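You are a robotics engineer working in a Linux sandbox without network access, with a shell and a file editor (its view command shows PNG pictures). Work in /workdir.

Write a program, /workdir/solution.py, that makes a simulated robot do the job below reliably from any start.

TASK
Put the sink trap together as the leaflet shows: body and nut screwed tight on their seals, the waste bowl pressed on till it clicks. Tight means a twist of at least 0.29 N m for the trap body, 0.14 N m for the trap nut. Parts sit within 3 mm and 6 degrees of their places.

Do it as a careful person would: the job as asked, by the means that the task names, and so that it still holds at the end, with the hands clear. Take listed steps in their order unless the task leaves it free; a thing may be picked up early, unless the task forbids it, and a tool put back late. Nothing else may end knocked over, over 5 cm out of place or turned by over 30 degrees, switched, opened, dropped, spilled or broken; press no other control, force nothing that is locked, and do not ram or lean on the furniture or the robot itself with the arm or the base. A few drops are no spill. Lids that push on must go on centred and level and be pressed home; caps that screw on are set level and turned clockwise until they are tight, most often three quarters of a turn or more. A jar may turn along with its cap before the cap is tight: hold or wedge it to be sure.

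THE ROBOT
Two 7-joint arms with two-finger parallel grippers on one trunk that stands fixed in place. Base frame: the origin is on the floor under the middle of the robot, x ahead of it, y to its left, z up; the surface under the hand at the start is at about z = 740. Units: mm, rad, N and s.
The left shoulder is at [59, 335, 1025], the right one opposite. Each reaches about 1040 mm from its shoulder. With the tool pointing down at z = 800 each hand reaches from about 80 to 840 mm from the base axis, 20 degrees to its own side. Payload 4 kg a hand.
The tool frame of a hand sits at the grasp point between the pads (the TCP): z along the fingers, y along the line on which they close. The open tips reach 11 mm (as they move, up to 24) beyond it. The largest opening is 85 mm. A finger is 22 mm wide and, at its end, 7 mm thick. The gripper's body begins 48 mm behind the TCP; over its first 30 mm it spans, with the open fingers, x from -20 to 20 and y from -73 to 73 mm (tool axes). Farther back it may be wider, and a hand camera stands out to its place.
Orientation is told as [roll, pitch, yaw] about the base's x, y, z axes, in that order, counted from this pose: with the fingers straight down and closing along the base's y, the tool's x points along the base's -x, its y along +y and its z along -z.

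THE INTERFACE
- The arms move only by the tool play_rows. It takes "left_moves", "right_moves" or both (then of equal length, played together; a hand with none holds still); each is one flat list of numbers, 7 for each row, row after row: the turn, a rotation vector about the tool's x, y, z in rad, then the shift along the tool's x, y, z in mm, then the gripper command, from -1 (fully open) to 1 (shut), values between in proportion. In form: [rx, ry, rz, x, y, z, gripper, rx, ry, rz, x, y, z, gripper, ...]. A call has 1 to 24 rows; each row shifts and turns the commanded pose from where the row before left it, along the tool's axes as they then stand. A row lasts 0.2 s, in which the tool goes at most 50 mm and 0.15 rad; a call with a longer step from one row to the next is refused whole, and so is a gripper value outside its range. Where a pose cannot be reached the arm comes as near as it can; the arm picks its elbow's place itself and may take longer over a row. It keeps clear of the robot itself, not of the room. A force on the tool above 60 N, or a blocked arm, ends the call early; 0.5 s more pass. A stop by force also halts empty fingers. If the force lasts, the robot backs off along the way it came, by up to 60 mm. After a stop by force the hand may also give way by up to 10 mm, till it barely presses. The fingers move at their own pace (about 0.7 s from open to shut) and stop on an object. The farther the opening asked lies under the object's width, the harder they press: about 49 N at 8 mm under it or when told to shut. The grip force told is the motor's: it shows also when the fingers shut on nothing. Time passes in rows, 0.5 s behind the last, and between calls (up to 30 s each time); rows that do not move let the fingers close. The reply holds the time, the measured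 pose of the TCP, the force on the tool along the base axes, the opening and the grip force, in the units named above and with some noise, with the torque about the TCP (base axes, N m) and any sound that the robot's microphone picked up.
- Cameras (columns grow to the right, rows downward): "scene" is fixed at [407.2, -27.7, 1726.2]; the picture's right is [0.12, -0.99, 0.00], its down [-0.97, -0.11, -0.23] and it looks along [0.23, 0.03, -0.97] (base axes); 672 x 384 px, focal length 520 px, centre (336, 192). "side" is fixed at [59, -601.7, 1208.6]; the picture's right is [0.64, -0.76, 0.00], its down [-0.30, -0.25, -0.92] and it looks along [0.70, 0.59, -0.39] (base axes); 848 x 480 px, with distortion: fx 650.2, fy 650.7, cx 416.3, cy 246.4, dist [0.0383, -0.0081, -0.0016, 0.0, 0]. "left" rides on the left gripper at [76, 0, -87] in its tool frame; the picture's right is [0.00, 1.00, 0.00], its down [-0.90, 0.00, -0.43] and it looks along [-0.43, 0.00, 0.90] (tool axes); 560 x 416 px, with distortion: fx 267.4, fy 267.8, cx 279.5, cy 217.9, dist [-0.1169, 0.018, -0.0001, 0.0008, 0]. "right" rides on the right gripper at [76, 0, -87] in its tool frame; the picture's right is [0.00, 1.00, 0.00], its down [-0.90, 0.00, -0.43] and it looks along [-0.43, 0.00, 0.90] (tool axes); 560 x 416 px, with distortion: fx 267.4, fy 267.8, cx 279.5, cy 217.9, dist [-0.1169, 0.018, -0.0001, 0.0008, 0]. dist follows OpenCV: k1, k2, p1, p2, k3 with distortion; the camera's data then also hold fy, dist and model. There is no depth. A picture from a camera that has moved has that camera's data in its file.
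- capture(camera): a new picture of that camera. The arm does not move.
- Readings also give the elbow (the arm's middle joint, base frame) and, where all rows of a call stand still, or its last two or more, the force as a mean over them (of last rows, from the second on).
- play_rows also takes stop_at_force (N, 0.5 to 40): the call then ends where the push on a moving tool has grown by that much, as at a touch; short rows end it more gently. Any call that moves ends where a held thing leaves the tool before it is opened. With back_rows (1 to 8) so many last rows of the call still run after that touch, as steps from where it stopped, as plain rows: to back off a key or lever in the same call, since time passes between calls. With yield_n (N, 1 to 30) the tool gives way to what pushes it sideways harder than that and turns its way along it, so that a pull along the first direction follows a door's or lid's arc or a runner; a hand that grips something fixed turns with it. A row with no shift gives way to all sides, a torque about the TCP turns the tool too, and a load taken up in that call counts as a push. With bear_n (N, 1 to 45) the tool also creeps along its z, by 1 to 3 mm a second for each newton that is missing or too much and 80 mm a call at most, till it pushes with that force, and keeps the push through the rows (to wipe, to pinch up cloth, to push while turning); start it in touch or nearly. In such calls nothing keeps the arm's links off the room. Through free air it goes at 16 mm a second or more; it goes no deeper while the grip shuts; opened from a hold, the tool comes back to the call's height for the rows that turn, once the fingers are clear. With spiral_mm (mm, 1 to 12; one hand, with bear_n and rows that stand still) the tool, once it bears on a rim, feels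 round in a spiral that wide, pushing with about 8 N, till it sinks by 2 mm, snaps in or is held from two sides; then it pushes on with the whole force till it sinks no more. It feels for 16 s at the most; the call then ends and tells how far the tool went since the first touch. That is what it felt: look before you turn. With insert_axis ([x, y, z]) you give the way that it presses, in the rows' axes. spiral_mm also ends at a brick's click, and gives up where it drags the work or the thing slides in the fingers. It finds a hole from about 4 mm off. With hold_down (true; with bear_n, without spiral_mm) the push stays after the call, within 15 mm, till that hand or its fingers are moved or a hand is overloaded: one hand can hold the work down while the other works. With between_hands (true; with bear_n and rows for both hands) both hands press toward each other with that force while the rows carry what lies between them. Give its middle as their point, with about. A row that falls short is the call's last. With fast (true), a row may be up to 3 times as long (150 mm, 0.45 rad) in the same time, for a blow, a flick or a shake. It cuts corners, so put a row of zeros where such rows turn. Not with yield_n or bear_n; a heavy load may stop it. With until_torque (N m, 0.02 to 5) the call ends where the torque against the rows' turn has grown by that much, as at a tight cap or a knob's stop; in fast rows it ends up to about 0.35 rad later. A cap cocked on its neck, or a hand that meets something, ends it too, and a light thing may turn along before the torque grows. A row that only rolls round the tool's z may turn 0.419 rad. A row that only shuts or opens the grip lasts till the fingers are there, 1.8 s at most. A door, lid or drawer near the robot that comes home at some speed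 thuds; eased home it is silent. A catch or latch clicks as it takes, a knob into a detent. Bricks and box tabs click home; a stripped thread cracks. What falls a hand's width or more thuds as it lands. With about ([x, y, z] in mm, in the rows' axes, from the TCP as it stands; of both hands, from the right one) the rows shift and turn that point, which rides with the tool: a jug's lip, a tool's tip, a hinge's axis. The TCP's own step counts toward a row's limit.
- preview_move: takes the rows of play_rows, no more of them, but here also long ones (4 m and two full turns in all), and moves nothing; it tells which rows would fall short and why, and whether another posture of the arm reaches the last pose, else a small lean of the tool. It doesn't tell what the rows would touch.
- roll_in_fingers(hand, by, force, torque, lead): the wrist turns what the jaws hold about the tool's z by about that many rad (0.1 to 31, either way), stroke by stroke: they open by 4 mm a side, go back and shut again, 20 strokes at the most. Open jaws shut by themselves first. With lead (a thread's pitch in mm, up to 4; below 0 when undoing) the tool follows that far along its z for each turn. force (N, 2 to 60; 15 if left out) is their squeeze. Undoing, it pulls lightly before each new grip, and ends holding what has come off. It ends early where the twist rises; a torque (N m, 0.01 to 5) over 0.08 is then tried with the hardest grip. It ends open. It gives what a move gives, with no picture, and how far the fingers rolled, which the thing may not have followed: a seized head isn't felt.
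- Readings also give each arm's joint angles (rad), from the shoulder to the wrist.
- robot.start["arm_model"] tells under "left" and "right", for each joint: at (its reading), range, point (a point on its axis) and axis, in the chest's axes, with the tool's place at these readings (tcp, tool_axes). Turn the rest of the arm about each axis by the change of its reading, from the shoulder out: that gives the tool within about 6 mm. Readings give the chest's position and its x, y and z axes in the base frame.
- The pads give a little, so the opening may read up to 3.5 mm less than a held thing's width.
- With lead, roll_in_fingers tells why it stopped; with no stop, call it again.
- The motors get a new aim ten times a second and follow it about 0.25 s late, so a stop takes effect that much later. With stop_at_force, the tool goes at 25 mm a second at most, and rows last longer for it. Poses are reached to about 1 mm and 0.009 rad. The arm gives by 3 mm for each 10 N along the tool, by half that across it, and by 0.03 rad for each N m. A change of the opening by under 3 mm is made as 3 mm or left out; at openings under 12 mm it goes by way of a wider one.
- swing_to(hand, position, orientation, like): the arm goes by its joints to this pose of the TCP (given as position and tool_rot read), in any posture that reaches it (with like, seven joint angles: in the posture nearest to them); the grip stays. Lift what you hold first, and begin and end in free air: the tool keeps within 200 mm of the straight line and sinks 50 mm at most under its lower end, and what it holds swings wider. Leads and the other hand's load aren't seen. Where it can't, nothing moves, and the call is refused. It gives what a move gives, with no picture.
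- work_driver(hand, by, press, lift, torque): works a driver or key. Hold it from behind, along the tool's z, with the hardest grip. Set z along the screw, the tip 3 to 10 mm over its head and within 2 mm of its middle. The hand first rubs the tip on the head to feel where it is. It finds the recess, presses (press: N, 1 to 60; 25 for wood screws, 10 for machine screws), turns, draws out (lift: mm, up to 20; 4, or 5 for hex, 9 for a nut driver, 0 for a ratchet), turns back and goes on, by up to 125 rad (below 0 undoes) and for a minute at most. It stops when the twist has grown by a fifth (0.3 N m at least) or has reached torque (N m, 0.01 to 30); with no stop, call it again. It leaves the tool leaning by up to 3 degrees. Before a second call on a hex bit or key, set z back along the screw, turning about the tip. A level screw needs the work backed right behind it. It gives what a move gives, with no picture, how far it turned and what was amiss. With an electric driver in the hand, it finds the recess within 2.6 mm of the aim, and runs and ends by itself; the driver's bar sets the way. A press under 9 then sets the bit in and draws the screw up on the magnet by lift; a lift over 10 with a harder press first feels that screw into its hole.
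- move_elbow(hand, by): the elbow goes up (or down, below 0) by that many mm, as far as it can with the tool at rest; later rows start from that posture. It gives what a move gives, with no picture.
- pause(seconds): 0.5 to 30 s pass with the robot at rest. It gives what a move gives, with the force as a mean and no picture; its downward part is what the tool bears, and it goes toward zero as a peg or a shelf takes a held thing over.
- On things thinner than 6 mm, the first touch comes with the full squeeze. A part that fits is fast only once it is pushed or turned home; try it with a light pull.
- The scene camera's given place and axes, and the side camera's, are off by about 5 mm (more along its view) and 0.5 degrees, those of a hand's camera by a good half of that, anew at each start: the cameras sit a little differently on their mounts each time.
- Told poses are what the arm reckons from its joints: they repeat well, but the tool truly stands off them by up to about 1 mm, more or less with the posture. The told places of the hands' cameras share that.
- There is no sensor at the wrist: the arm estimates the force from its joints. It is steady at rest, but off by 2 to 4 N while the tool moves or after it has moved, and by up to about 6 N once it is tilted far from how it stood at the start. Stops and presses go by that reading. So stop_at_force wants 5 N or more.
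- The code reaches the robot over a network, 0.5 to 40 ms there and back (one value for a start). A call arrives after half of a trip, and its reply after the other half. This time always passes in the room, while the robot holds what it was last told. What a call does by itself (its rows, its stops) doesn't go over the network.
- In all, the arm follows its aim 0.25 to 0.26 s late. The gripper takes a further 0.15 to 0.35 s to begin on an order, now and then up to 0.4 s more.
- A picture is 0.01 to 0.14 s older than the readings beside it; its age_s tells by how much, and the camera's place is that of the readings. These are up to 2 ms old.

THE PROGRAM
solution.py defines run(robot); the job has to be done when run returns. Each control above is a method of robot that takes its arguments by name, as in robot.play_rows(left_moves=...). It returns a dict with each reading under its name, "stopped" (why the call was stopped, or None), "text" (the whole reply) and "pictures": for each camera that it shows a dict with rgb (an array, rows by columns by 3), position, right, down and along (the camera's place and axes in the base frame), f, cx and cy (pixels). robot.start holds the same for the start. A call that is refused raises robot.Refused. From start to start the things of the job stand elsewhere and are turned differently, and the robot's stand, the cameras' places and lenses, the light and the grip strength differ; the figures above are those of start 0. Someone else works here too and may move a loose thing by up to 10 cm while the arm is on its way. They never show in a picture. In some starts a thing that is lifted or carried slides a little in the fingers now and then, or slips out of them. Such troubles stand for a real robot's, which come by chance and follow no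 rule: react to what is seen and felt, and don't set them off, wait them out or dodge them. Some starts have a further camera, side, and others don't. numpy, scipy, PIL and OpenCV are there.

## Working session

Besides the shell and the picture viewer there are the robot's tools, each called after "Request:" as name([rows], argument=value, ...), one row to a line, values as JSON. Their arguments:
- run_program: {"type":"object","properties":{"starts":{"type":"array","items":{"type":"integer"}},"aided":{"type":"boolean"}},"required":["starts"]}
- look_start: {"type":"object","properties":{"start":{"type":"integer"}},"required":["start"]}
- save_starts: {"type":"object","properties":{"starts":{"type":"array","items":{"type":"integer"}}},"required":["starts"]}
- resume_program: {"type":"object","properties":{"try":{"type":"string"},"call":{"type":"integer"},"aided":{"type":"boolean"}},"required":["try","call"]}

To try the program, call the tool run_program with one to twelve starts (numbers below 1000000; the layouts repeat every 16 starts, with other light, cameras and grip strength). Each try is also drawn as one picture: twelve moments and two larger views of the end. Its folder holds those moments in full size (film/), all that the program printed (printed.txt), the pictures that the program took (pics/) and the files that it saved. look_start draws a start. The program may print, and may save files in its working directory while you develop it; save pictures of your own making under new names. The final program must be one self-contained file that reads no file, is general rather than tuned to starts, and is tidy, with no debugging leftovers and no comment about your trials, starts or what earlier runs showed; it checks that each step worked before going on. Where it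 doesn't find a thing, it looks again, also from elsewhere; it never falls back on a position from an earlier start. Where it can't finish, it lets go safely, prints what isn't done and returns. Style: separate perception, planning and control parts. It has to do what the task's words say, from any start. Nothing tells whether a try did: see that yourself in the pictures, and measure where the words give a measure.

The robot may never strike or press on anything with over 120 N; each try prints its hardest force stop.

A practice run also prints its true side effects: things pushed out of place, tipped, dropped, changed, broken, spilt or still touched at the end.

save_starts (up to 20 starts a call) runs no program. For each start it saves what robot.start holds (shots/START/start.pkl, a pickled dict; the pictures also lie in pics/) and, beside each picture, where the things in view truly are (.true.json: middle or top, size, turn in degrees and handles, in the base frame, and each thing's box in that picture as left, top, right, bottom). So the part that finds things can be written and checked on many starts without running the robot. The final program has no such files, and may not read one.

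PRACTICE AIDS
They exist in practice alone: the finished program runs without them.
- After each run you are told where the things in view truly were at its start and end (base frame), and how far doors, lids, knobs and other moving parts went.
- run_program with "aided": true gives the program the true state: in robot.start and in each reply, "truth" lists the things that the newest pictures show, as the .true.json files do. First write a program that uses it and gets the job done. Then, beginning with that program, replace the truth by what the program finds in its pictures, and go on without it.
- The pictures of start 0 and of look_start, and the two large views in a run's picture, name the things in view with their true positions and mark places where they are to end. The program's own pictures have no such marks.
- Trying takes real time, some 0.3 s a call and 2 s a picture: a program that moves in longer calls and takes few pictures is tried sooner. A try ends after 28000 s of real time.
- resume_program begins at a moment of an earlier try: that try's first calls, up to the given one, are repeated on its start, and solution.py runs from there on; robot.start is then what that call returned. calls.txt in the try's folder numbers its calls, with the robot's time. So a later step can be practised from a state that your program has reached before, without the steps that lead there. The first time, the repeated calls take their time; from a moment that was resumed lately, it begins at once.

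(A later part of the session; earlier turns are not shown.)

```bash
cd /workdir && cat src/60_job.py && cat src/50_plan.py
```

```text
# ======================================================================================
# The job
# ======================================================================================

BODY_TWIST = 0.29
NUT_TWIST = 0.14
ATTEMPTS = 8


class Job(Fitter):
    """The leaflet's steps, each with its checks. Any step can be begun again after a trouble."""

    def get_ready(self):
        """Both hands look over the table, from more places if need be, until all parts are found."""
        for arm in self.rig.arms:
            arm.open_to(OPEN)
            self.go_home(arm)
        views = []
        for lookout in TRAY_LOOKOUTS:
            views += self.overview([lookout])
            self.bench.take_stock(views)
            if len(self.bench.loose) == len(PARTS):
                break

    def set_out_cup(self):
        """The cup is stood in the open, where both hands get at it and check their cameras against it."""
        bench = self.bench
        side = bench.loose[CUP].middle[1] if CUP in bench.loose else 1.0
        for arm in sorted(self.rig.arms, key=lambda arm: -arm.sign * side):
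            self.find(arm, CUP)
            if bench.off_axis(bench.loose[CUP]) > 20 or bench.loose[CUP].pose.tilt > 0.02:
                self.pick(arm, CUP)
                self.put_down(arm, tool_for(arm.load, WORK_SPOT, pointing_down(WORK_SPOT)))
                self.find(arm, CUP)
            if arm.mounting is None:
                self.calibrate_camera(arm, bench.loose[CUP])
        bench.note_trap(bench.loose[CUP].pose)
        bench.add(CUP)

    def calibrate_camera(self, arm, cup):
        if self.bench.off_axis(cup) > 20 or cup.pose.tilt > 0.02:
            raise Trouble("the cup does not stand on the work spot")
        arm.open_to(OPEN)
        views = []
        for ahead in (70, 0):
            arm.move(pointing_down(cup.pose.p + [ahead, 0, 92]))
            views.append(arm.look())
        for yaw in (1.5, 3.0):
            arm.spin_to(arm.sign * yaw)
            views.append(arm.look())
        arm.spin_to(0.0)
        mounting, score = calibrate(views, cup)
        if score < FOUND:
            raise Trouble("the cup did not show clearly from all sides")
        arm.mounting = mounting

    def fit_cup_seal(self):
        """The red seal goes over the cup's neck, down to its shoulder."""
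        self.set_on_trap(self.left, CUP_SEAL, CUP.height - 1)
        self.seat_seal(self.left, CUP_SEAL)

    def fit_body(self):
        """The body is set on the cup's thread and screwed down until it sinks no more."""
        arm, bench, last = self.left, self.bench, np.inf
        self.set_on_trap(arm, BODY, SEAT[BODY] + 9)
        for _ in range(12):
            arm.roll_to(STROKE + 0.3)
            above = self.height_over_seat(arm, BODY)
            if above < 2.0 and last - above < 0.7:
                bench.note_trap(Pose(bench.base.p, bench.loose[BODY].pose.R))
                bench.add(BODY)
                return
            last = above
            self.turn_by_neck(arm, STROKE, push=15.0, above=above)
        raise Misfit("the trap body does not screw down")

    def tighten_body(self):
        """The body is twisted tight while the other hand holds the cup, with the spout out of its way."""
        arm, bench, yaw = self.left, self.bench, 1.5 * np.pi + 0.2
        self.point_spout(arm, np.radians(115), push=15.0)
        arm.roll_to(yaw)
        self.sight_trap(arm)
        self.take_neck(arm)
        self.close_vice(self.right, cup_vice_pose(self.right, bench.trap), GRIPS[CUP].width)
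        twist = self.tighten(arm, BODY_TWIST + 0.23, reach=0.7)
        bench.note_trap(bench.base.turned((arm.yaw_of(arm.pose) - yaw) * UP))
        arm.grip(arm.grasp.opening)
        self.open_vice()
        arm.back_off(arm.grasp.rise)
        if twist < BODY_TWIST + 0.1:
            raise Trouble("the trap body is not tight yet")
        print(f"The trap body is tight: {twist:.2f} N m.")

    def turn_spout_away(self):
        """The spout is turned away from the left hand, which is to hold the body later."""
        self.point_spout(self.left, np.radians(-90))
        self.left.roll_to(0.0)
        self.sight_trap(self.left)
        self.go_home(self.left)

    def fit_pipe(self):
        """The dip pipe slides into the body, black band up."""
        self.set_on_trap(self.left, PIPE, SEAT[PIPE])
        self.confirm(self.left, PIPE)

    def fit_pipe_seal(self):
        """The blue seal is pushed down the pipe onto the body's neck."""
        self.set_on_trap(self.left, PIPE_SEAL, SEAT[PIPE] + PIPE.height - 4)
        self.seat_seal(self.left, PIPE_SEAL)

    def fit_nut(self):
        """The nut goes over the pipe and is screwed tight on the blue seal while the body is held."""
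        arm, bench = self.right, self.bench
        self.set_on_trap(arm, NUT, SEAT[NUT] + 8.5)
        above = self.height_over_seat(arm, NUT)
        self.close_vice(self.left, level_vice_pose(self.left, bench.trap, 77.0), 52.0)
        self.reach_round(arm, grasp_from_above(bench.seat_of(NUT, above), arm.yaw_of(arm.aim)))
        for _ in range(4):
            if arm.screw(by=9.0, lead=3.0, torque=0.2):
                break
        arm.roll_to(max(arm.yaw_of(arm.aim), -4.4), per_row=0.15)
        self.close_on(arm)
        twist = self.tighten(arm, NUT_TWIST + 0.2, reach=0.7)
        self.let_go(arm, bench.top + 34 - arm.pose.p[2])
        self.open_vice()
        arm.roll_to(0.0)
        if twist < NUT_TWIST + 0.12:
            raise Trouble("the trap nut is not tight yet")
        self.confirm(arm, NUT)
        print(f"The trap nut is tight: {twist:.2f} N m.")

    def fit_bowl(self):
        """The waste bowl is set on the pipe and pressed until it clicks."""
        arm, rig, top = self.right, self.rig, TABLE + SEAT[BOWL] + BOWL.height
        if not self.bench.on_trap(BOWL):
            self.go_home(arm)
            rig.sounds.clear()
        self.set_on_trap(arm, BOWL, SEAT[BOWL] + 1)
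        if not rig.heard_click():
            self.height_over_seat(arm, BOWL)
            if not self.push_down(arm, 45.0, 0.0, top + 6, top - 2, PUSHES[1:], rig.heard_click):
                arm.play([Pose([0, 0, 0.5])] * 5)
            arm.back_off(30)
        if not rig.heard_click():
            raise Misfit("the waste bowl did not click")
        self.confirm(arm, BOWL)

    def fit_strainer(self):
        """The strainer is laid into the bowl."""
        self.set_on_trap(self.right, STRAINER, SEAT[STRAINER], force=10.0)
        self.confirm(self.right, STRAINER)

    def fit_stopper(self):
        """The stopper is set into the strainer and pressed home; the fingertips feel its height."""
        arm, top = self.right, TABLE + SEAT[STOPPER] + STOPPER.height
        self.set_on_trap(arm, STOPPER, SEAT[STOPPER], force=20.0)
        self.height_over_seat(arm, STOPPER)
        home = self.push_down(arm, SHUT, 0.0, top + 12, top - 2, PUSHES[1:3], lambda: abs(arm.fingertips - top) < 1.8)
        arm.back_off(30)
        if not home:
            raise Misfit("the waste stopper does not go home")
        self.bench.add(STOPPER)

    def stand_clear(self):
        for arm in self.rig.arms:
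            self.go_home(arm)

    def steps(self):
        return [self.get_ready, self.set_out_cup, self.fit_cup_seal, self.fit_body, self.tighten_body,
                self.turn_spout_away, self.fit_pipe, self.fit_pipe_seal, self.fit_nut, self.fit_bowl,
                self.fit_strainer, self.fit_stopper, self.stand_clear]

    def release(self, arm, lost):
        """Free a downward hand. A part that it carries is set on the table; one that is in the trap stays."""
        bench = self.bench
        if not arm.load:
            if arm.reading("grip_force") > 5:
                arm.grip(arm.gap + 18)
            return
        held = arm.held
        if lost or bench.over_trap(held) and held.bottom < bench.top + 1:
            arm.load = None
            bench.note(held)
            arm.grip(arm.grasp.opening)
        else:
            try:
                arm.move(arm.aim.raised(10))
                self.put_down(arm, plan_set_down(arm, bench.things()))
            except Trouble:
                # The part has met something or is gone; pressing on would do no good.
                self.let_go(arm)
        if not bench.on_trap(held.part):
            bench.mislay(held.part)

    def recover(self, trouble):
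        """Let go of everything safely and bring the hands to where a step can begin again."""
        bench = self.bench
        for arm in self.rig.arms:
            arm.aim = arm.pose
        self.misfit = isinstance(trouble, Misfit)
        trap_known = not isinstance(trouble, Displaced) or bench.locate_trap(self.side_views(self.left))
        downward = [arm for arm in self.rig.arms if arm.points_down]
        for arm in downward:
            self.release(arm, isinstance(trouble, Lost))
        if self.vice:
            self.open_vice()
        for arm in downward:
            nearby = [it.top + 45 for it in bench.things() if np.linalg.norm((it.middle - arm.pose.p)[:2]) < 100]
            arm.back_off(8)
            arm.move(arm.aim.at_height(max([arm.aim.p[2], HOVER_HEIGHT, *nearby])), speed=25.0)
        if not trap_known:
            trap_known = bench.locate_trap(self.close_views(self.hand_for(self.left, bench.base.p), bench.base.p))
        if trap_known and bench.trap_astray and not any(map(bench.on_trap, PARTS)):
            self.slide_trap(self.left, WORK_SPOT)

    def carry_out(self, step, trouble=None):
        """Do a step, beginning again after each trouble. Returns the last trouble if it did not get done."""
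        self.misfit = False
        for _ in range(ATTEMPTS):
            try:
                if trouble:
                    self.recover(trouble)
                step()
                return None
            except Trouble as new_trouble:
                trouble = new_trouble
                print(f"{name_of(step)}: {trouble}")
        return trouble


def name_of(step):
    return step.__name__.replace("_", " ")


def run(robot):
    job = Job(robot)
    steps = job.steps()
    for index, step in enumerate(steps):
        trouble = job.carry_out(step)
        if trouble:
            job.carry_out(job.stand_clear, trouble)
            print("Not done: " + ", ".join(map(name_of, steps[index:])))
            return
    print("The trap is put together.")


# ======================================================================================
# Planning: grasps and routes
# ======================================================================================

PARKING_SPOT = np.array([385.0, 140.0, TABLE])
TURNING_SPOT = np.array([375.0, 270.0, TABLE])
HOVER_HEIGHT = TABLE + 150.0
CARRY_HEIGHT = TRAY_RAILS + 10.0
PITCH_RANGE = (-0.7, 0.9)
STROKE = 4.2


class Grip(namedtuple("Grip", "width opening tips offset", defaults=[0.0])):
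    """How a part is held.

    The jaws come in at the opening and shut to the width. The fingertips then stand at the height
    tips over the part's foot. A seal is taken by its wall, at an offset from its axis.
    """


GRIPS = {CUP: Grip(58.3, 84, 20.0), CUP_SEAL: Grip(5.8, 18, 0.8, offset=26.0), BODY: Grip(40.0, 58, 58.5),
         PIPE: Grip(32.0, 50, 68.0), PIPE_SEAL: Grip(7.2, 18, 1.2, offset=16.1), NUT: Grip(50.0, 68, 6.0),
         BOWL: Grip(57.6, 76, 25.0), STRAINER: Grip(58.9, 77, 9.0), STOPPER: Grip(14.0, 32, 16.0)}
EDGEWISE_GRIPS = {CUP_SEAL: Grip(58.0, 80, -8.0), PIPE_SEAL: Grip(39.5, 62, -8.0)}

# How far off its neck's axis a seal still goes on, and the fingertips' gaps for pushing it over the rim and down.
SealPush = namedtuple("SealPush", "play rim_gap neck_gap")
SEAL_PUSHES = {CUP_SEAL: SealPush(2.0, 42.5, 51.0), PIPE_SEAL: SealPush(1.2, 24.0, 34.3)}


class Grasp:
    """A hand's way onto a placed part at an orientation R. It is square if it comes along the part's axis.

    It may be slid along the axis from the part's usual place. A seal that stands edgewise to the
    hand is taken across its whole width.
    """

    def __init__(self, placed, R, slide=0.0):
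        self.placed, self.part, self.slide = placed, placed.part, slide
        sine, _, cosine = -placed.pose.axis @ R
        self.grip = (EDGEWISE_GRIPS if self.part in SEALS and cosine < 0.85 else GRIPS)[self.part]
        self.square, self.by_wall = cosine > 0.995, self.grip.offset > 0
        self.opening = self.grip.opening if self.square or self.by_wall else min(2 * self.part.radius + 22, OPEN)
        pads = placed.pose.to_world((self.grip.tips + slide + 11 * abs(sine) + 5 * cosine) * UP)
        if self.by_wall and not self.square:
            # The fingertips' lower corners have to be at the wall.
            pads -= 7 * np.sign(sine) * unit(np.cross(placed.pose.axis, R[:, 1]))
        self.pose = Pose(pads + self.grip.offset * R[:, 1], R).advanced(5 - fingertip_reach(self.grip.width))
        lowest = placed.bottom + min(abs(self.grip.tips), 3.0)
        self.lifted = 0.0 if self.square else max(lowest - self.outline()[:, 2].min(), 0.0)
        self.pose = self.pose.raised(self.lifted)
        self.rise = max(fingertip_reach(self.opening) + 10 - self.pose.to_local(placed.skin)[:, 2].min(), 24.0)

    @property
    def approach(self):
        """The pose on the way in at which the fingertips are still clear of the part."""
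        return self.pose.advanced(-self.rise)

    def outline(self):
        """Points on the hand, both open and shut."""
        return np.concatenate([Gripper(self.pose, gap).skin for gap in (self.opening, self.grip.width)])

    def holds(self, gap):
        """Whether shut jaws this far apart have the part between them."""
        return abs(gap - self.grip.width) < 2.8 if self.square else 1.5 < gap < self.opening - 6

    def load(self, tool):
        """The part in a tool's frame, as the pads centre and straighten it when they shut."""
        pose = self.placed.seen_from(tool).pose
        pads = pose.to_world(pose.to_local([0, 0, 15])[2] * UP)
        straight = rotvec_of(turn_between(pose.axis, unit(pose.axis * [1, 0, 1])))
        return Placed(self.part, pose.turned(straight, pads).shifted([0, -self.grip.offset - pads[1], 0]))

    def room(self, obstacles):
        """The least distance from the hand, on its way in, to the obstacles; zero if it cannot get in."""
        points = self.outline()
        upper = points[self.pose.to_local(points)[:, 2] < -5]
        if self.lifted > 13 or points[:, 2].min() < self.placed.bottom - 0.5 or upper[:, 2].min() < TRAY_RAILS + 1:
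            return 0.0
        if not (self.square or self.by_wall) and clearance([Gripper(self.pose, self.opening)], [self.placed]) < 3:
            return 0.0
        way = (self.pose, self.approach, self.approach.raised(50), self.approach.raised(100))
        return clearance([Gripper(pose, self.opening) for pose in way], obstacles)


def grasp_from_above(placed, yaw):
    return Grasp(placed, pointing_down(UP, yaw).R)


def grasp_off_rim(arm, seal, trap):
    """The grasp on the raised side of a seal that is caught on the trap's rim, with the fingertips over the rim."""
    raised = heading_of(trap.pose.p - seal.middle - 30 * seal.pose.axis)
    middle = seal.middle - (1 - seal.pose.axis[2]) * GRIPS[seal.part].offset * level(raised)
    yaw = np.clip(arm.sign * arm.yaw_of(pointing_down(UP, raised - np.pi / 2)), -0.4, 5.2)
    return grasp_from_above(Placed(seal.part, upright(*middle[:2], TABLE + trap.part.height + 0.3)), arm.sign * yaw)


def yaw_along(arm, heading):
    """The handiest yaw at which the jaws close along a heading."""
    return arm.sign * ((arm.sign * (heading - np.pi / 2) + 0.5) % np.pi - 0.5)


def clearance(bodies, obstacles):
    """The least distance from hands and parts to a list of other hands and parts."""
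    centre = np.mean([body.pose.p for body in bodies], axis=0)
    points = np.concatenate([np.zeros((0, 3))] + [thing.skin for thing in obstacles])
    points = points[np.linalg.norm((points - centre)[:, :2], axis=1) < 260]
    return min(body.clearance(points) for body in bodies)


def lifted_clear(pose, gap, obstacles, margin):
    """A hand's pose, raised as far as it takes to keep a margin from the obstacles."""
    while clearance([Gripper(pose, gap)], obstacles) < margin and pose.p[2] < TABLE + 300:
        pose = pose.raised(10.0)
    return pose


def square_grasps(arm, placed):
    """The grasps along the axis of a part that stands about upright.

    The pipe seal is held high, so that it clings to the pipe before the finger inside it meets the rim.
    """
    if placed.pose.tilt > 0.64:
        return []
    lean, slide = turn_between(UP, placed.pose.axis), 1.2 * (placed.part is PIPE_SEAL and placed.pose.tilt < 0.1)
    return [Grasp(placed, lean @ pointing_down(UP, arm.sign * yaw).R, slide) for yaw in np.arange(-0.4, 5.3, 0.2)]


def slanting_grasps(placed):
    """The other grasps from above whose jaws close about level and across a part's axis."""
    part, axis, turns = placed.part, placed.pose.axis, []
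    if placed.pose.tilt > 2.5:
        turns += [turn_between(UP, -axis) @ pointing_down(UP, k * np.pi / 8).R for k in range(16)]
    for lean in (0.0, 0.16, 0.3, 0.5, 0.69, 0.89):
        for k in range(16 if lean else 1):
            z = np.sin(lean) * level(heading_of(axis) + k * np.pi / 8) - np.cos(lean) * UP
            y = np.cross(z, axis)
            if np.linalg.norm(y) > 0.15 and abs(unit(y)[2]) < 0.35:
                turns += [np.column_stack([np.cross(side, z), side, z]) for side in (unit(y), -unit(y))]
    slides = [slide for slide in (0, 4, -18, -36, -54) if slide == 0 or 4 < GRIPS[part].tips + 11 + slide < part.height]
    return [Grasp(placed, R, slide) for R in turns for slide in slides]


def setting_down(load):
    """The tool's pitch at which a held part is set down, and the part's tilt then.

    It is stood upright if the wrist pitches that far, else laid on its side, else left upside down.
    """
    lean = np.arctan2(load.pose.axis[0], -load.pose.axis[2])
    for tilt, slack in ((0.0, STEADY_TILT[load.part]), (SIDE_TILT[load.part], 0.3), (np.pi, np.pi)):
        pitch = float(np.clip(lean - np.sign(lean) * tilt, *PITCH_RANGE))
        if abs(abs(lean - pitch) - tilt) <= slack:
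            return pitch, abs(lean - pitch)


def plan_grasps(arm, grasps, obstacles, failed=()):
    """Those of the grasps that are in reach and leave room round the hand, best first.

    Best are square grasps, then those from which the part can be set down most upright. A leaning seal
    is best taken on its high side, clear of what it leans on. Ways that have failed at this place come last.
    """
    ranked = []
    for grasp in grasps:
        yaw = arm.sign * arm.yaw_of(grasp.pose)
        in_reach = all(arm.reaches(pose) for pose in (grasp.pose, grasp.approach, grasp.pose.raised(20)))
        room = grasp.room(obstacles) if in_reach and -0.5 < yaw < 5.3 else 0.0
        if room > 1.5:
            merit = min(room, 12.0) - 1.5 * abs(yaw) - 5 * (np.pi - grasp.pose.tilt)
            merit -= 0.3 * grasp.lifted + 0.1 * abs(grasp.slide)
            merit += 20 if grasp.square else -20 * setting_down(grasp.load(grasp.pose))[1]
            merit += 15 * ramp(grasp.outline()[:, 2].min(), TRAY_RAILS - 4, TRAY_RAILS) * (grasp.part in SEALS)
            merit -= sum(30 * ramp(angle_between(grasp.pose.R, other.pose.R), 1.5, 0.0) for other in failed
                         if np.linalg.norm(other.placed.middle - grasp.placed.middle) < 15)
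            ranked.append((merit, grasp))
    return [grasp for _, grasp in sorted(ranked, key=lambda pair: -pair[0])]


def plan_room_for(placed):
    """Where the trap is slid to, away from a part that lies against it."""
    spots = [WORK_SPOT + 85 * level(heading) for heading in np.radians([90, 135, 180, 225, 270])]
    return max(spots, key=lambda spot: np.linalg.norm(spot - placed.middle))


def plan_set_down(arm, things):
    """The tool pose that sets the held part on a free spot of the table, as upright as may be."""
    if arm.grasp.square:
        spot, tool = PARKING_SPOT, tool_for(arm.load, UP, pointing_down(UP))
    else:
        spot, tool = TURNING_SPOT, pointing_down(UP, arm.sign * np.pi / 2, setting_down(arm.load)[0])
    spots = [(spot + [0, step, 0]) * [1, arm.sign, 1] for step in (0, 70, 140)]
    spot = max(spots, key=lambda spot: min([100] + [np.linalg.norm((it.middle - spot)[:2]) for it in things]))
    held = arm.load.carried_by(tool)
    return tool.shifted(held.resting_on(spot).pose.p - held.pose.p)


def plan_route(arm, goal, lowest, obstacles, margin=10.0):
    """Poses that lead to a goal, no higher than the things on the way make necessary.

    The way is a staircase over the straight line, starting at the height lowest; it ends with
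    a step down where the goal lies lower.
    """
    start = arm.aim
    yaw, rest = arm.turning(start, goal)
    count = 2 + int(np.linalg.norm((goal.p - start.p)[:2]) / 15 + (abs(yaw) + np.linalg.norm(rest)) / 0.3)

    def room(pose):
        return clearance([Gripper(pose, arm.gap)] + ([arm.load.carried_by(pose)] if arm.load else []), obstacles)

    def on_line(share, z):
        return arm.between(start, goal, share).at_height(z)

    height, margin = max(lowest, start.p[2]), min(margin, room(goal) - 1)
    height += next((rise for rise in range(0, 90, 5) if room(on_line(0, height + rise)) >= margin), 0)
    margin = min(margin, room(on_line(0, height)))
    shares, corners = np.linspace(0, 1, count), [on_line(0, height)]
    for before, share in zip(shares, shares[1:]):
        if room(on_line(share, height)) >= margin:
            continue
        if goal.p[2] > height and np.linalg.norm((on_line(share, 0).p - goal.p)[:2]) < 130:
            needed = goal.p[2]
        else:
            needed = height
        ahead = shares[(shares >= share) & (shares <= share + 6 / count)]
        while min(room(on_line(s, needed)) for s in ahead) < margin and needed < TABLE + 330:
            needed += 15.0
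        corners += [on_line(before, height), on_line(before, needed)]
        height = needed
    corners += [on_line(1, height), goal]
    previous = [start, *corners]
    return [b for a, b in zip(previous, corners)
            if np.linalg.norm(a.p - b.p) > 1.0 or angle_between(a.R, b.R) > 0.02] or [goal]


def tool_for(load, foot, tool):
    """The tool pose, near a given one, that brings a held part's foot to a point with the part upright."""
    R = turn_between(tool.R @ load.pose.axis, UP) @ tool.R
    return Pose(foot - R @ load.pose.p, R)


def plan_over_trap(arm, trap, height):
    """The tool pose that holds the load upright at a height over the trap, with the fingers clear of its top."""
    top = trap.pose.raised(trap.part.height).p
    goal = tool_for(arm.load, top + height * UP, pointing_down(top))
    return goal.raised(max(top[2] + 2.0 - Gripper(goal, arm.gap).skin[:, 2].min(), 0.0))


def home_pose(arm, yaw=0.0):
    return pointing_down([460, 250 * arm.sign, 1000], yaw)


def aside_pose(arm):
    """Where a hand waits while the other one works in the middle or on its side."""
    return pointing_down([430, 400 * arm.sign, 1000])


def far_watch_pose(arm):
    return pointing_sideways([420, 240 * arm.sign, 980], -arm.sign * np.pi / 2, 0.3)


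def watch_pose(arm, trap):
    """Where a hand stands to see the trap from its own side."""
    height = max(90.0, trap.part.height - 50)
    return pointing_sideways(trap.pose.p + [0, 115 * arm.sign, height], -arm.sign * np.pi / 2, 0.15)


def cup_vice_pose(arm, trap):
    return pointing_sideways(trap.pose.p + 24.5 * UP, -arm.sign * np.pi / 2, np.radians(27)).advanced(-5)


def level_vice_pose(arm, trap, height):
    return pointing_sideways(trap.pose.p + height * UP, -arm.sign * np.pi / 2, 0.05).advanced(-8)
```

```bash
cd /workdir && cat src/40_control.py && cat src/38_bench.py && cat dev/x_seal3.py dev/x_common.py dev/q.sh dev/ed.py
```

```text
# ======================================================================================
# Control
# ======================================================================================

OPEN = 85.0
SHUT = 0.0
MAX_ROWS = 24
ROW_TURN = 0.14
GIVE = 0.3
WRIST = 340.0
WRIST_RANGE = (300.0, 742.0)


class Trouble(Exception):
    """A step went otherwise than planned; it has to be taken up again from what is then seen."""


class Lost(Trouble):
    """The part that a hand was holding is no longer in its fingers."""


class Misfit(Trouble):
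    """A part sits wrongly on the trap, so that it has to be taken off and set on anew."""


class Displaced(Trouble):
    """The trap does not stand where it stood."""


class Rig:
    """The robot's interface, with its latest readings and the sounds that it has heard."""

    def __init__(self, robot):
        self.robot, self.readings, self.sounds = robot, robot.start, []
        self.left, self.right = Arm(self, "left"), Arm(self, "right")
        self.arms = (self.left, self.right)

    def call(self, control, **arguments):
        try:
            reply = getattr(self.robot, control)(**arguments)
        except self.robot.Refused as refusal:
            raise Trouble(f"{control} was refused: {refusal}") from None
        if "left_position" in reply:
            self.readings = reply
        self.sounds += re.findall(r"heard: (.*)", reply.get("text", ""))
        return reply

    def heard_click(self):
        return any("snap" in sound or "click" in sound for sound in self.sounds)

    def other(self, arm):
        return self.right if arm is self.left else self.left


class Arm:
    """One arm, its gripper and its camera."""

    def __init__(self, rig, side):
        self.rig, self.side = rig, side
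        self.sign = 1.0 if side == "left" else -1.0
        self.shoulder = np.array([59.0, 335.0 * self.sign, 1025.0])
        self.aim = self.pose
        self.opening = min(self.gap, OPEN) if self.reading("grip_force") < 5 else SHUT
        self.mounting = None
        self.load = self.grasp = None

    def reading(self, name):
        return np.array(self.rig.readings[f"{self.side}_{name}"], float)

    @property
    def pose(self):
        R = Rotation.from_euler("xyz", self.reading("tool_rot")).as_matrix()
        return Pose(self.reading("position"), R @ FINGERS_DOWN)

    @property
    def gap(self):
        return float(self.reading("finger_gap"))

    @property
    def gripper(self):
        return Gripper(self.pose, min(self.gap, OPEN))

    @property
    def fingertips(self):
        """The height of the fingertips."""
        return self.pose.advanced(fingertip_reach(min(self.gap, OPEN))).p[2]

    @property
    def held(self):
        return self.load.carried_by(self.pose)

    @property
    def points_down(self):
        return self.pose.axis[2] < -0.6

    def yaw_of(self, pose):
        """A downward pose's yaw, counted within the range that this wrist can roll through."""
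        middle = 2.35 * self.sign
        return middle + wrap(heading_of(pose.R[:, 1]) - np.pi / 2 - middle)

    def reaches(self, pose):
        return WRIST_RANGE[0] < np.linalg.norm(pose.advanced(-WRIST).p - self.shoulder) < WRIST_RANGE[1]

    def within_reach(self, pose, spare=0.0):
        """A pose, drawn level toward the shoulder until it is in reach with something to spare."""
        wrist = pose.advanced(-WRIST).p - self.shoulder
        excess = np.linalg.norm(wrist[:2]) + spare - np.sqrt(WRIST_RANGE[1] ** 2 - wrist[2] ** 2)
        return pose.shifted(-max(excess, 0.0) * level(heading_of(wrist)))

    def can_pass(self, *goals):
        """Whether the arm, from its present posture, would get through these poses."""
        poses = [self.aim]
        for goal in goals:
            poses += [self.between(poses[-1], goal, 0.5), goal]
        steps = [a.inverse() @ b for a, b in zip(poses, poses[1:])]
        return "fall short" not in self.rig.call("preview_move", **self._rows(steps))["text"]

    def look(self, slack=0.1):
        picture = self.rig.call("capture", camera=self.side)["pictures"][self.side]
        hands = [arm.gripper for arm in self.rig.arms]
        if self.mounting is None:
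            return View(picture, hands)
        return View(picture, hands, slack).remounted(self.mounting)

    def _rows(self, steps):
        command = 1 - 2 * self.opening / OPEN
        return {f"{self.side}_moves": [float(v) for step in steps for v in (*rotvec_of(step.R), *step.p, command)]}

    def play(self, steps, **options):
        """Play steps, each a pose in the frame of the one before. Returns why it stopped, if it did."""
        reply = self.rig.call("play_rows", **self._rows(steps), **options)
        for step in steps:
            self.aim = self.aim @ step
        self._trim_aim(fully=bool(reply["stopped"]) or "bear_n" in options)
        if "left the tool" in (reply["stopped"] or "") and self.load:
            raise Lost(f"the {self.load.part.name} slipped out of the fingers")
        if "out of reach" in reply["text"]:
            self.aim = self.pose
            raise Trouble(f"the {self.side} hand does not reach where it should")
        return reply["stopped"]

    def _trim_aim(self, fully):
        """Draw the reckoned aim toward the measured pose, which takes out steady errors."""
        error = self.pose.inverse() @ self.aim
        kept = 0.0 if fully else 0.6 if np.linalg.norm(error.p) < 2 else 0.1
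        self.aim = self.pose @ Pose(kept * error.p, turn(kept * rotvec_of(error.R)))

    def turning(self, start, goal):
        """The turn from one pose to another: a yaw within the wrist's range, and the rest in tool axes."""
        downward = max(start.axis[2], goal.axis[2]) < -0.6
        yaw = self.yaw_of(goal) - self.yaw_of(start) if downward else 0.0
        return yaw, rotvec_of(start.R.T @ turn(-yaw * UP) @ goal.R)

    def between(self, start, goal, share):
        """The pose at a share of the straight way from one pose to another."""
        yaw, rest = self.turning(start, goal)
        return Pose(start.p + share * (goal.p - start.p), turn(share * yaw * UP) @ start.R @ turn(share * rest))

    def line(self, start, goal, speed, eased=True):
        """Steps along a straight line, at up to speed mm a row."""
        yaw, rest = self.turning(start, goal)
        length = np.linalg.norm(goal.p - start.p)
        count = max(length / speed, (abs(yaw) + np.linalg.norm(rest)) / ROW_TURN)
        count = max(1, int(np.ceil(max(np.pi / 2 * count, np.sqrt(length / speed) * 3) if eased else count)))
        shares = np.linspace(0, 1, count + 1)
        if eased:
            shares = (1 - np.cos(np.pi * shares)) / 2
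        poses = [self.between(start, goal, share) for share in shares]
        return [a.inverse() @ b for a, b in zip(poses, poses[1:])]

    def move(self, *goals, speed=45.0):
        """Go through free air by way of these poses, as far as they are in reach."""
        goals = [self.within_reach(goal) for goal in goals]
        steps = [step for a, b in zip((self.aim, *goals), goals) for step in self.line(a, b, speed)]
        for batch in np.array_split(np.arange(len(steps)), np.ceil(len(steps) / MAX_ROWS)):
            stopped = self.play([steps[i] for i in batch])
            if stopped:
                raise Trouble(f"the {self.side} arm was stopped: {stopped}")

    def settle(self, goal, tolerance=0.4, speed=20.0):
        """Go to a pose and correct what is left across the tool's axis."""
        for attempt in range(7):
            self.move(goal.advanced(-0.9 * (attempt % 2)), speed=speed)
            if np.linalg.norm(goal.to_local(self.pose.p)[:2]) < tolerance:
                break

    def feel(self, goal, force=7.0, speed=5.0):
        """Go slowly toward a pose. Returns whether something was touched on the way."""
        speed = max(speed, np.linalg.norm(goal.p - self.aim.p) / (MAX_ROWS - 0.1))
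        return bool(self.play(self.line(self.aim, goal, speed, eased=False), stop_at_force=force))

    def bear(self, force, rows=8, roll=0.0, **options):
        """Push along the tool with this force, rolling clockwise meanwhile."""
        self.play([Pose(R=turn(roll / rows * UP))] * rows, bear_n=force, **options)

    def back_off(self, distance):
        """Draw straight back along the tool, which also ends a push."""
        goal = self.within_reach(self.aim.advanced(-distance))
        for _ in range(5):
            push = -self.reading("wrist_force") @ self.pose.axis
            self.play(self.line(self.aim, goal.advanced(-GIVE * push if push > 8 else 0.0), speed=20.0))
            self.aim = self.pose
            if goal.to_local(self.aim.p)[2] < 2.5:
                return
        raise Trouble(f"the {self.side} hand does not come free")

    def roll(self, angle, per_row=0.35, **options):
        """Roll clockwise about the tool's axis."""
        count = max(1, int(np.ceil(abs(angle) / per_row)))
        return self.play([Pose(R=turn(angle / count * UP))] * count, **options)

    def roll_to(self, yaw, per_row=0.35):
        if abs(self.yaw_of(self.aim) - yaw) > 0.02:
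            self.roll(self.yaw_of(self.aim) - yaw, per_row)

    def spin_to(self, yaw):
        """Roll by the last joint alone, so that the rest of the arm keeps its posture."""
        posture = self.reading("joint angles")
        posture[6] -= self.sign * (yaw - self.yaw_of(self.pose))
        self.swing(pointing_down(self.aim.p, yaw), posture)

    def grip(self, opening):
        """Drive the jaws to an opening and return the opening reached."""
        self.opening = float(np.clip(opening, SHUT, OPEN))
        self.play([Pose()])
        return self.gap

    def open_to(self, opening):
        if abs(self.gap - opening) > 2.5:
            self.grip(opening)

    def screw(self, by, lead, torque):
        """Turn what lies between the jaws, stroke by stroke. Returns whether the twist rose."""
        reply = self.rig.call("roll_in_fingers", hand=self.side, by=by, force=20, lead=lead, torque=torque)
        self.aim, self.opening = self.pose, min(self.gap, OPEN)
        return bool(reply["stopped"])

    def twist(self):
        """The torque on the hand about the upright, at rest."""
        return float(self.reading("wrist_torque")[2])

    def swing(self, goal, posture):
        """Go by the joints to a pose, in the posture nearest to the given one."""
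        orientation = Rotation.from_matrix(goal.R @ FINGERS_DOWN).as_euler("xyz")
        self.rig.call("swing_to", hand=self.side, position=goal.p.tolist(), orientation=orientation.tolist(),
                      like=list(posture))
        self.aim = self.pose
        if np.linalg.norm(self.aim.p - goal.p) > 15:
            raise Trouble(f"the {self.side} arm did not get to its place")


# ======================================================================================
# Perception: what is known about the bench
# ======================================================================================

WORK_SPOT = np.array([420.0, 0.0, TABLE])
SEARCH_ORDER = (CUP_SEAL, PIPE_SEAL, NUT, BODY, CUP, BOWL, PIPE, STRAINER, STOPPER)
TRAYS_BOUNDS = (340.0, 860.0, -520.0, 520.0)
TABLE_BOUNDS = (200.0, 920.0, -620.0, 620.0)
FOUND = 0.45
FOLLOWED = 0.35


def ways_to_rest(part, tumbled=False):
    low = (TABLE + TRAY_FLOOR) / 2
    return rest_poses(part, low, tumbled) + (rest_poses(part, TRAY_RAILS) if part in SEALS else [])


def bounds_round(place, reach):
    return place[0] - reach, place[0] + reach, place[1] - reach, place[1] + reach


def stood_up(placed):
    return Placed(placed.part, upright(*placed.pose.p, heading_of(placed.pose.R[:, 0])))


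class Bench:
    """The trap as far as it stands, the loose parts' poses, and where mislaid parts were last."""

    def __init__(self):
        self.base, self.fitted = Pose(WORK_SPOT), ()
        self.loose, self.mislaid = {}, {}

    @property
    def trap(self):
        return Placed(assembly(self.fitted), self.base)

    @property
    def top(self):
        """The height of the trap's top."""
        return TABLE + self.trap.part.height

    @property
    def trap_astray(self):
        return np.linalg.norm(self.base.p - WORK_SPOT) > 30

    def things(self, without=None):
        loose = [placed for part, placed in self.loose.items() if part is not without]
        return loose + ([self.trap] if self.fitted else [])

    def seat_of(self, part, above=0.0):
        return Placed(part, self.base.raised(SEAT[part] + above))

    def off_axis(self, placed):
        return np.linalg.norm((placed.middle - self.base.p)[:2])

    def over_trap(self, placed):
        return bool(self.fitted) and self.off_axis(placed) < 25

    def on_trap(self, part):
        """Whether a part that is not yet fitted was last known to be on the trap."""
        return part in self.loose and self.over_trap(self.loose[part])

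    def note(self, placed):
        self.loose[placed.part] = placed
        self.mislaid.pop(placed.part, None)

    def note_trap(self, pose):
        base = upright(*pose.p[:2], TABLE, heading_of(pose.R[:, 0]))
        for part in list(filter(self.on_trap, self.loose)):
            self.loose[part] = self.loose[part].shifted(base.p - self.base.p)
        self.base = base

    def mislay(self, part):
        """Forget how a part lies and keep only its place."""
        if part in self.loose:
            self.mislaid[part] = self.loose.pop(part).middle

    def add(self, part):
        self.loose.pop(part, None)
        if part not in self.fitted:
            self.fitted += (part,)

    def take_stock(self, views):
        """Note the standing parts that the pictures show and that are not yet known."""
        for part in (part for part in SEARCH_ORDER if part not in self.loose):
            sightings = search(views, ways_to_rest(part), TRAYS_BOUNDS, self.things())
            if sightings and sightings[0].score > FOUND:
                self.note(sightings[0].placed)

    def candidates(self, views, part, bounds):
        """Sightings, best first, of a part that may lie any way."""
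        return search(views, ways_to_rest(part, tumbled=True), bounds, self.things(part))

    def identify(self, views, part, place):
        """Find how a part lies from several close pictures round a place. Returns whether it is there."""
        others = self.things(part)
        sightings = [find_leaning(views, rough.placed, others)
                     for rough in self.candidates(views, part, bounds_round(place, 120))[:2]]
        if not sightings or max(sighting.score for sighting in sightings) < FOUND:
            return False
        placed = max(sightings, key=lambda sighting: sighting.score).placed
        if placed.pose.tilt < 0.08:
            placed = measure(views, stood_up(placed), others).placed
        self.note(placed if self.fitted else placed.resting_on(Pose(placed.middle).at_height(TABLE).p))
        return True

    def locate(self, view, part, reach):
        """Measure a loose part that rests as it did, near its last place. Returns whether it is there."""
        others, known = self.things(part), self.loose[part]
        standing = known.pose.tilt < 0.02
        placed, score = find_near([view], known, others, reach, lift=3.0 if standing else 0.3, turned=standing)
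        if score < FOUND:
            return False
        if standing and view.slack > 1:
            placed = Placed(part, placed.pose.at_height(TABLE))
        elif standing:
            on_rails = part in SEALS or known.bottom > TRAY_RAILS - 2
            floors = (TABLE, TRAY_FLOOR, TRAY_RAILS) if on_rails else (TABLE, TRAY_FLOOR)
            drop, ray = min((z - placed.pose.p[2] for z in floors), key=abs), placed.middle - view.camera.p
            placed = measure([view], placed.shifted(ray * drop / ray[2]), others, lift=0.3).placed
        self.note(placed)
        return True

    def locate_trap(self, views):
        """Look for the trap well round its last place. Returns whether it was found."""
        model = Placed(self.trap.part, Pose(TABLE * UP, self.base.R))
        others = [placed for part, placed in self.loose.items() if not self.on_trap(part)]
        sightings = search(views, [model], bounds_round(self.base.p, 120), others)
        if not sightings or sightings[0].score < FOUND:
            return False
        self.note_trap(sightings[0].placed.pose)
        return True

_plan_over = plan_over_trap; _BIAS = [np.zeros(3)]
def plan_over_trap(arm, trap, height): return _plan_over(arm, trap, height).shifted(_BIAS[0])
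_sl = Fitter.sight_load
def sight_load(self, arm):
    _sl(self, arm); d = arm.held.pose.p - self.bench.base.p
    log('@  held', (d - [0, 0, self.bench.trap.part.height]).round(2).tolist(), 'tilt', round(np.degrees(arm.held.pose.tilt), 1), 'tips', round(arm.fingertips - self.bench.top, 2), 'gap', arm.gap)
    return np.linalg.norm((d - _BIAS[0])[:2])
Fitter.sight_load = sight_load
_sr = Fitter.sight_rider
def sight_rider(self, arm, part, askew=False):
    a = _sr(self, arm, part, askew); b = self.bench
    if a is None: log('@  rider not seen'); return a
    p = b.loose[part]; t = DEV.truth.get(part.name, {})
    log('@  rider', (p.middle - b.base.p - [0, 0, b.trap.part.height]).round(2).tolist(), 'tilt', round(np.degrees(p.pose.tilt), 1), 'to', round(np.degrees(heading_of(p.pose.axis))), 'true', t.get('centre'), t.get('tilt')); return a
Fitter.sight_rider = sight_rider
_bear = Arm.bear
def bear(self, force, *a, **k): _bear(self, force, *a, **k); _force(DEV.job, self, f'  push {force}')
Arm.bear = bear
_lo = Fitter.lower_onto
def lower_onto(self, arm, *a):
    _lo(self, arm, *a); _force(self, arm, 'lowered'); keep = arm.load, self.bench.base
    try: self.sight_load(arm)
    except Trouble: pass
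    arm.load, self.bench.base = keep; _BIAS[0] = np.zeros(3)
Fitter.lower_onto = lower_onto
def _run(robot):
    P = _param([dict(bias=[0, 0])]); part = PIPE_SEAL
    job, arm, b = _setup(robot, part); _BIAS[0] = np.array([*P['bias'], 0.0])
    if P.get('drop'): job.line_up(arm, 1.0, 0.35); job.let_go(arm, 25); _BIAS[0] = np.zeros(3)
    else: arm.move(arm.aim.raised(10)); job.put_down(arm, plan_set_down(arm, b.things()))
    log('@ RESULT', job.carry_out(job.fit_pipe_seal), _t())

import os, json
def _param(default):
    try:
        Q = json.load(open('/workdir/dev/queue.json')); p = Q.pop(0); json.dump(Q, open('/workdir/dev/queue.json', 'w'))
    except Exception as e:
        log('no queue', repr(e)[:80]); p = default[int.from_bytes(os.urandom(2), 'big') % len(default)]
    log('PARAM', p); return p
def _setup(robot, part=PIPE_SEAL):
    job = Job(robot); arm = job.left; b = job.bench
    b.loose.pop(part, None)
    g = grasp_from_above(Placed(part, Pose([0, 0, 0])), 0.0)
    arm.grasp = g; arm.load = g.load(g.pose)
    return job, arm, b
def _seeload(job, arm):
    trap, held = find_trap_and_load(job.side_views(arm), job.bench.trap, arm.held, arm.pose)
    job.follow_trap(trap); arm.load = held.placed.seen_from(arm.pose)
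    d = held.placed.pose.p - trap.placed.pose.p
    log('@  held', (d - [0, 0, trap.placed.part.height]).round(2).tolist(), 'tips', round(arm.fingertips - job.bench.top, 2)); return d
def _rider(job, arm, part, tag):
    a = job.sight_rider(arm, part); b = job.bench
    if a is None: log('@ ', tag, 'not seen'); return
    p = b.loose[part]; t = DEV.truth.get(part.name, {})
    log('@ ', tag, (p.middle - b.base.p - [0, 0, b.trap.part.height]).round(2).tolist(), 'tilt', round(np.degrees(p.pose.tilt), 1), 'to', round(np.degrees(heading_of(p.pose.axis))), 'true', t.get('centre'), t.get('tilt'))
def _force(job, arm, tag):
    log('@ ', tag, 'pos', arm.pose.p.round(2).tolist(), 'tips', round(arm.fingertips - job.bench.top, 2), 'F', arm.reading('wrist_force').round(1).tolist(), 'gap', arm.gap)
#!/bin/bash
# q.sh n : the experiment lines of the last n runs
cd /workdir; for r in $(ls runs | tail -$1); do echo "== $r"; grep -E "^(@|PARAM|no queue)|TROUBLE|>>>|INJECT" runs/$r/log.txt | cut -c1-200; done
def sub(f, a, b, n=1):
    f = '/workdir/src/' + [x for x in __import__('os').listdir('/workdir/src') if x.startswith(str(f))][0] if isinstance(f, int) else f
    s = open(f).read(); assert s.count(a) >= 1, (f, a); assert n == 0 or s.count(a) == n, (s.count(a), a); open(f, 'w').write(s.replace(a, b))
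```

```bash
cd /workdir && cat runs/072*/log.txt | tail -80; ls runs | tail -25
```

```text
PARAM {'bias': [0, 2.3], 'drop': 1}
[289  465.6]   _and_load 288l,289r 0.9s: trap 0.64 [420.1  -0.1 739.8] tilt0.0 sp-89 err[ 0.1 -0.1 -0.2] tt0 || seal 0.68 [420.3   2.1 924.4] tilt0.8 err[ 0.3 -0.9 -0.8] tt0
@  held [0.27, 2.2, 13.61] tilt 0.8 tips 15.24 gap 6.8
[298  472.2]   _and_load 297l,298r 0.9s: trap 0.66 [420.1  -0.5 740. ] tilt0.0 sp-89 err[ 0.1 -0.5  0. ] tt0 || seal 0.70 [419.9   2.1 911.6] tilt0.3 err[ 0.9 -0.9 -0.6] tt1
@  held [-0.17, 2.6, 0.77] tilt 0.3 tips 2.74 gap 6.8
[303  476.9]   and_rider 302l,303r 1.2s: trap 0.66 [419.8  -0.3 740. ] tilt0.0 sp-89 err[-0.2 -0.3 -0. ] tt0 || seal 0.56 [419.5   3.6 906.7] tilt30.8 err[-0.4  1.1  1.1] tt38
@  rider [-0.18, 5.36, -1.66] tilt 30.8 to 88 true [420.0, 4.0, 908.0] 38
[324  513.7]   _and_load 323l,324r 0.8s: trap 0.50 [419.8   1.4 740.1] tilt0.0 sp-88 err[ 0.8  0.4 -0.9] tt1 || seal 0.11 [424.7  -1.  911.4] tilt10.7 err[ 5.1 -4.  -7.8] tt39
[324  513.7] >>> fit pipe seal: the pipe seal does not sit in the fingers as it should
[338  532.1]   search 334l,336l,338l 3.8s: seal 0.72 [384.3 149.9 739.7] tilt0.0 err[ 0.3 -0.1 -0.5] tt0 || seal 0.57 [383.1 150.4 744. ] tilt13.6 err[-0.9 -0.3  3.8] tt0
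[338  532.1]   d_leaning 334l,336l,338l 0.2s: seal 0.76 [384.6 149.9 739.4] tilt1.3 err[ 0.6 -0.1 -0.8] tt0
[338  532.1]   d_leaning 334l,336l,338l 0.2s: seal 0.77 [384.8 149.8 739.3] tilt2.0 err[ 0.7 -0.2 -0.9] tt0
[343  544.5]   find_near 343l 0.0s: seal 0.66 [385.  149.8 739.2] tilt0.0 err[ 1.  -0.2 -1. ] tt0
[350  553.9]   _and_load 349l,350r 0.8s: trap 0.51 [419.8   2.1 740.1] tilt0.0 sp-89 err[ 0.8  0.1 -0.9] tt1 || seal 0.69 [420.   1. 924.] tilt1.4 err[ 1.  -0.9 -1.2] tt1
@  held [0.24, -1.13, 13.15] tilt 1.4 tips 15.93 gap 7.2
[355  557.4]   _and_load 354l,355r 0.8s: trap 0.52 [419.8   2.1 740.1] tilt0.0 sp-89 err[ 0.8  0.1 -0.9] tt1 || seal 0.73 [420.2   2.  912.3] tilt0.2 err[ 1.2 -0.9 -1.9] tt1
@  held [0.45, -0.05, 1.54] tilt 0.2 tips 4.44 gap 7.2
[360  560.6]   _and_load 359l,360r 0.8s: trap 0.53 [420.1   2.4 740.1] tilt0.0 sp-89 err[ 1.1  0.4 -0.9] tt1 || seal 0.72 [420.1   2.  912.7] tilt0.4 err[ 1.1 -1.  -1.5] tt1
@  held [0.01, -0.47, 1.88] tilt 0.4 tips 5.14 gap 7.2
[363  562.2]   _and_load 362l,363r 0.8s: trap 0.53 [420.3   2.3 740.1] tilt0.0 sp-89 err[ 1.3  0.3 -0.9] tt1 || seal 0.68 [420.    2.5 912.9] tilt0.4 err[ 1.  -0.5 -1.3] tt1
@  held [-0.3, 0.18, 2.15] tilt 0.4 tips 5.65 gap 7.2
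@  lowered pos [420.3, 17.6, 937.5] tips 2.24 F [2.1, 1.6, 4.9] gap 7.2
[366  564.7]   _and_load 365l,366r 0.8s: trap 0.55 [420.3   2.2 740. ] tilt0.0 sp-89 err[ 1.3  1.2 -1. ] tt1 || seal 0.74 [420.6   1.6 910.2] tilt0.3 err[ 0.6 -0.4 -1. ] tt1
@  held [0.3, -0.52, -0.61] tilt 0.3 tips 2.24 gap 7.2
[370  568.5]   and_rider 369l,370r 0.7s: trap 0.65 [419.6  -0.3 740. ] tilt0.0 sp-89 err[ 0.6 -1.3 -0. ] tt0 || seal 0.75 [420.1   0.8 908.3] tilt4.4 err[ 0.2 -1.  -0.9] tt5
@  rider [0.56, 1.28, 0.29] tilt 4.4 to 85 true [420.0, 2.0, 912.0] 5
[370  568.5] >>> fit pipe seal: the pipe seal does not go down to its seat
[375  572.3]   and_rider 374l,375r 1.1s: trap 0.66 [419.7   0.2 739.9] tilt0.0 sp-89 err[ 0.7 -0.8 -0.1] tt0 || seal 0.74 [420.2   1.3 908.2] tilt4.3 err[ 0.2 -0.5 -1. ] tt5
@  rider [0.47, 1.34, 0.19] tilt 4.3 to 78 true [420.0, 2.0, 912.0] 5
   ! [394  600.9] play l n17  [416.0, -13.9, 948.6] [-0.001, 0.002, 2.883] F[-1.0, 0.5, -0.1] T0.24 g0.0 stopped in row 1 (left hand): the held thing left the tool; the commanded pose is now the measured one 
[394  600.9] >>> fit pipe seal: the pipe seal slipped out of the fingers
[401  611.8]   and_rider 400l,401r 1.1s: trap 0.66 [420.    0.1 739.9] tilt0.0 sp-89 err[ 1.  -0.9 -0.1] tt0 || seal 0.55 [418.6   4.3 907.1] tilt33.0 err[-0.4  0.9  1.5] tt41
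@  rider [-1.44, 5.8, -1.33] tilt 33.0 to 93 true [419.0, 5.0, 908.0] 41
[411  632.1] >>> fit pipe seal: the fingers met something on their way round the pipe seal
[420  647.1]   and_rider 419l,420r 1.1s: trap 0.65 [419.7   0.1 739.9] tilt0.0 sp-89 err[ 0.7 -0.9 -0.1] tt0 || seal 0.60 [419.3   5.8 905.2] tilt44.3 err[ 0.4 -0.2  0.2] tt47
@  rider [-0.37, 7.71, -3.57] tilt 44.3 to 89 true [419.0, 8.0, 907.0] 47
[441  683.2]   _and_load 440l,441r 0.9s: trap 0.44 [419.7   7.6 740.2] tilt0.0 sp-88 err[ 1.7  3.6 -1.8] tt4 || seal 0.03 [419.7  -0.3 925.1] tilt0.6 err[-0.3 -6.3  6.9] tt55
[441  683.2] >>> fit pipe seal: the pipe seal does not sit in the fingers as it should
   ! [444  689.5] play l n24 {'stop_at_force': 7.0} [387.7, 149.9, 811.1] [-0.047, -0.007, -0.016] F[-1.1, 2.8, 10.9] T0.08 g8.0 stopped in row 2 (left hand): the force on the tool passed its limit at 65 N (the readings are from after the  stops so far: 1, the hardest at 65 N
[455  702.3]   search 451l,453l,455l 4.1s: seal 0.45 [396.6 130.7 771.6] tilt73.5 err[ 11.1  -2.9 -31.6] tt79 || seal 0.42 [397.6 131.6 772.2] tilt76.2 err[ 12.1  -2.  -31.2] tt79
[455  702.3]   d_leaning 451l,453l,455l 0.2s: seal 0.28 [399.9 130.9 774.4] tilt73.9 err[ 14.3  -2.8 -28.8] tt79
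[455  702.3]   d_leaning 451l,453l,455l 0.2s: seal 0.25 [402.5 130.2 773.4] tilt72.3 err[ 17.1  -3.4 -29.7] tt79
[487  751.1]   search 461l,463r,465l,467r,469l,471r,473l,475r,477l,479r,481l,483r,485l,487r 48.0s: seal 0.40 [396.9 124.5 768.7] tilt76.0 err[ 11.7  -3.8 -34.6] tt79 || seal 0.38 [386.3 129.2 770.2] tilt94.9 err[  1.1   1.  -34.1] tt79
[494  791.4]   search 490l,492l,494l 4.9s: seal 0.36 [403.5 130.5 769. ] tilt74.4 err[ 18.4  -3.2 -34.3] tt79 || seal 0.24 [402.4 126.7 768.7] tilt76.0 err[ 17.1  -1.6 -34.6] tt79
[494  791.4]   d_leaning 490l,492l,494l 0.2s: seal 0.22 [401.8 131.  771.5] tilt74.8 err[ 16.6  -2.7 -31.8] tt79
[494  791.4]   d_leaning 490l,492l,494l 0.2s: seal 0.20 [396.6 122.2 777.9] tilt93.8 err[ 11.7  -6.  -26.3] tt79
[500  802.5]   search 496l,498l,500l 4.6s: seal 0.41 [396.2 131.4 771.4] tilt74.7 err[ 10.7  -2.3 -31.8] tt79 || seal 0.41 [397.  130.9 771.5] tilt75.0 err[ 11.5  -2.7 -31.7] tt79
[500  802.5]   d_leaning 496l,498l,500l 0.2s: seal 0.24 [401.4 131.2 774.3] tilt74.8 err[ 15.9  -2.5 -29. ] tt79
[500  802.5]   d_leaning 496l,498l,500l 0.2s: seal 0.23 [402.8 130.8 773.3] tilt73.7 err[ 17.5  -2.9 -29.9] tt79
[506  814.5]   search 502l,504l,506l 5.2s: seal 0.37 [403.5 130.7 770. ] tilt74.3 err[ 18.3  -3.  -33.2] tt79 || seal 0.26 [398.1 121.5 759.7] tilt91.5 err[ 13.7  -6.8 -44.4] tt79
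[506  814.5]   d_leaning 502l,504l,506l 0.2s: seal 0.21 [402.1 131.2 772.2] tilt74.6 err[ 16.9  -2.5 -31.1] tt79
[506  814.5]   d_leaning 502l,504l,506l 0.2s: seal 0.19 [402.9 125.2 771.7] tilt105.4 err[ 18.1  -3.1 -33.1] tt79
[506  814.5] >>> fit pipe seal: the pipe seal was not found
[516  834.6]   and_rider 515l,516r 1.0s: trap 0.05 [420.8  16.7 740.1] tilt0.0 sp-87 err[ 11.8 -42.3  -3.9] tt94 || seal 0.00 [412.7  14.6 872.2] tilt1.4 err[  27.7 -116.5   71. ] tt79
[516  834.6] >>> fit pipe seal: the trap is not where it was
[518  834.6]   search 517l,518r 6.8s: trap 0.28 [577.6 -73.3 739.8] tilt0.0 sp-103 err[ 168.6 -132.3   -4.2] tt94 || trap 0.26 [498.2 -71.7 739.5] tilt0.0 sp-52 err[  89.2 -130.7   -4.5] tt94
[529  859.0]   search 525l,527l,529l 8.2s: trap 0.27 [500.2 -80.1 739.6] tilt0.0 sp9 err[  91.2 -139.1   -4.4] tt94 || trap 0.22 [502.7 -63.3 739.8] tilt0.0 sp-107 err[  93.7 -122.3   -4.2] tt94
[535  876.2]   and_rider 534l,535r 1.0s: trap 0.04 [420.7  15.9 740.1] tilt0.0 sp-87 err[ 11.7 -43.1  -3.9] tt94 || seal 0.00 [412.6  23.8 868.1] tilt1.4 err[  27.6 -107.3   66.9] tt79
[535  876.2] >>> fit pipe seal: the trap is not where it was
@ RESULT the trap is not where it was [535  876.2]
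real 566 cpu 108 pics 73
  T trap cup [409.0, 59.0, 771.0] [729.0, 813.0] tilt 94
  T cup seal [406.0, 70.0, 771.0] [737.0, 805.0] tilt 94
  T trap body [390.0, 107.0, 780.0] [730.0, 830.0] tilt 94
  T dip pipe [374.0, 165.0, 761.0] [737.0, 785.0] tilt 96
  T pipe seal [385.0, 131.0, 804.0] [776.0, 831.0] tilt 79
  T trap nut [541.0, -102.0, 755.0] [744.0, 766.0] tilt 0
  T waste bowl [625.0, -208.0, 765.0] [744.0, 786.0] tilt 0
  T waste strainer [636.0, -116.0, 752.0] [744.0, 761.0] tilt 0
  T waste stopper [529.0, -198.0, 760.0] [744.0, 776.0] tilt 0
055_start106
055_start107
055_start108
055_start109
055_start110
055_start111
056_start105
057_start104
058_start107
059_start105
060_start104
061_start107
062_start105
063_start104
064_start107
065_start105
066_start105
067_start104
068_start107
069_start105
070_start104
071_start107
072_start105
073_start104
074_start107
```

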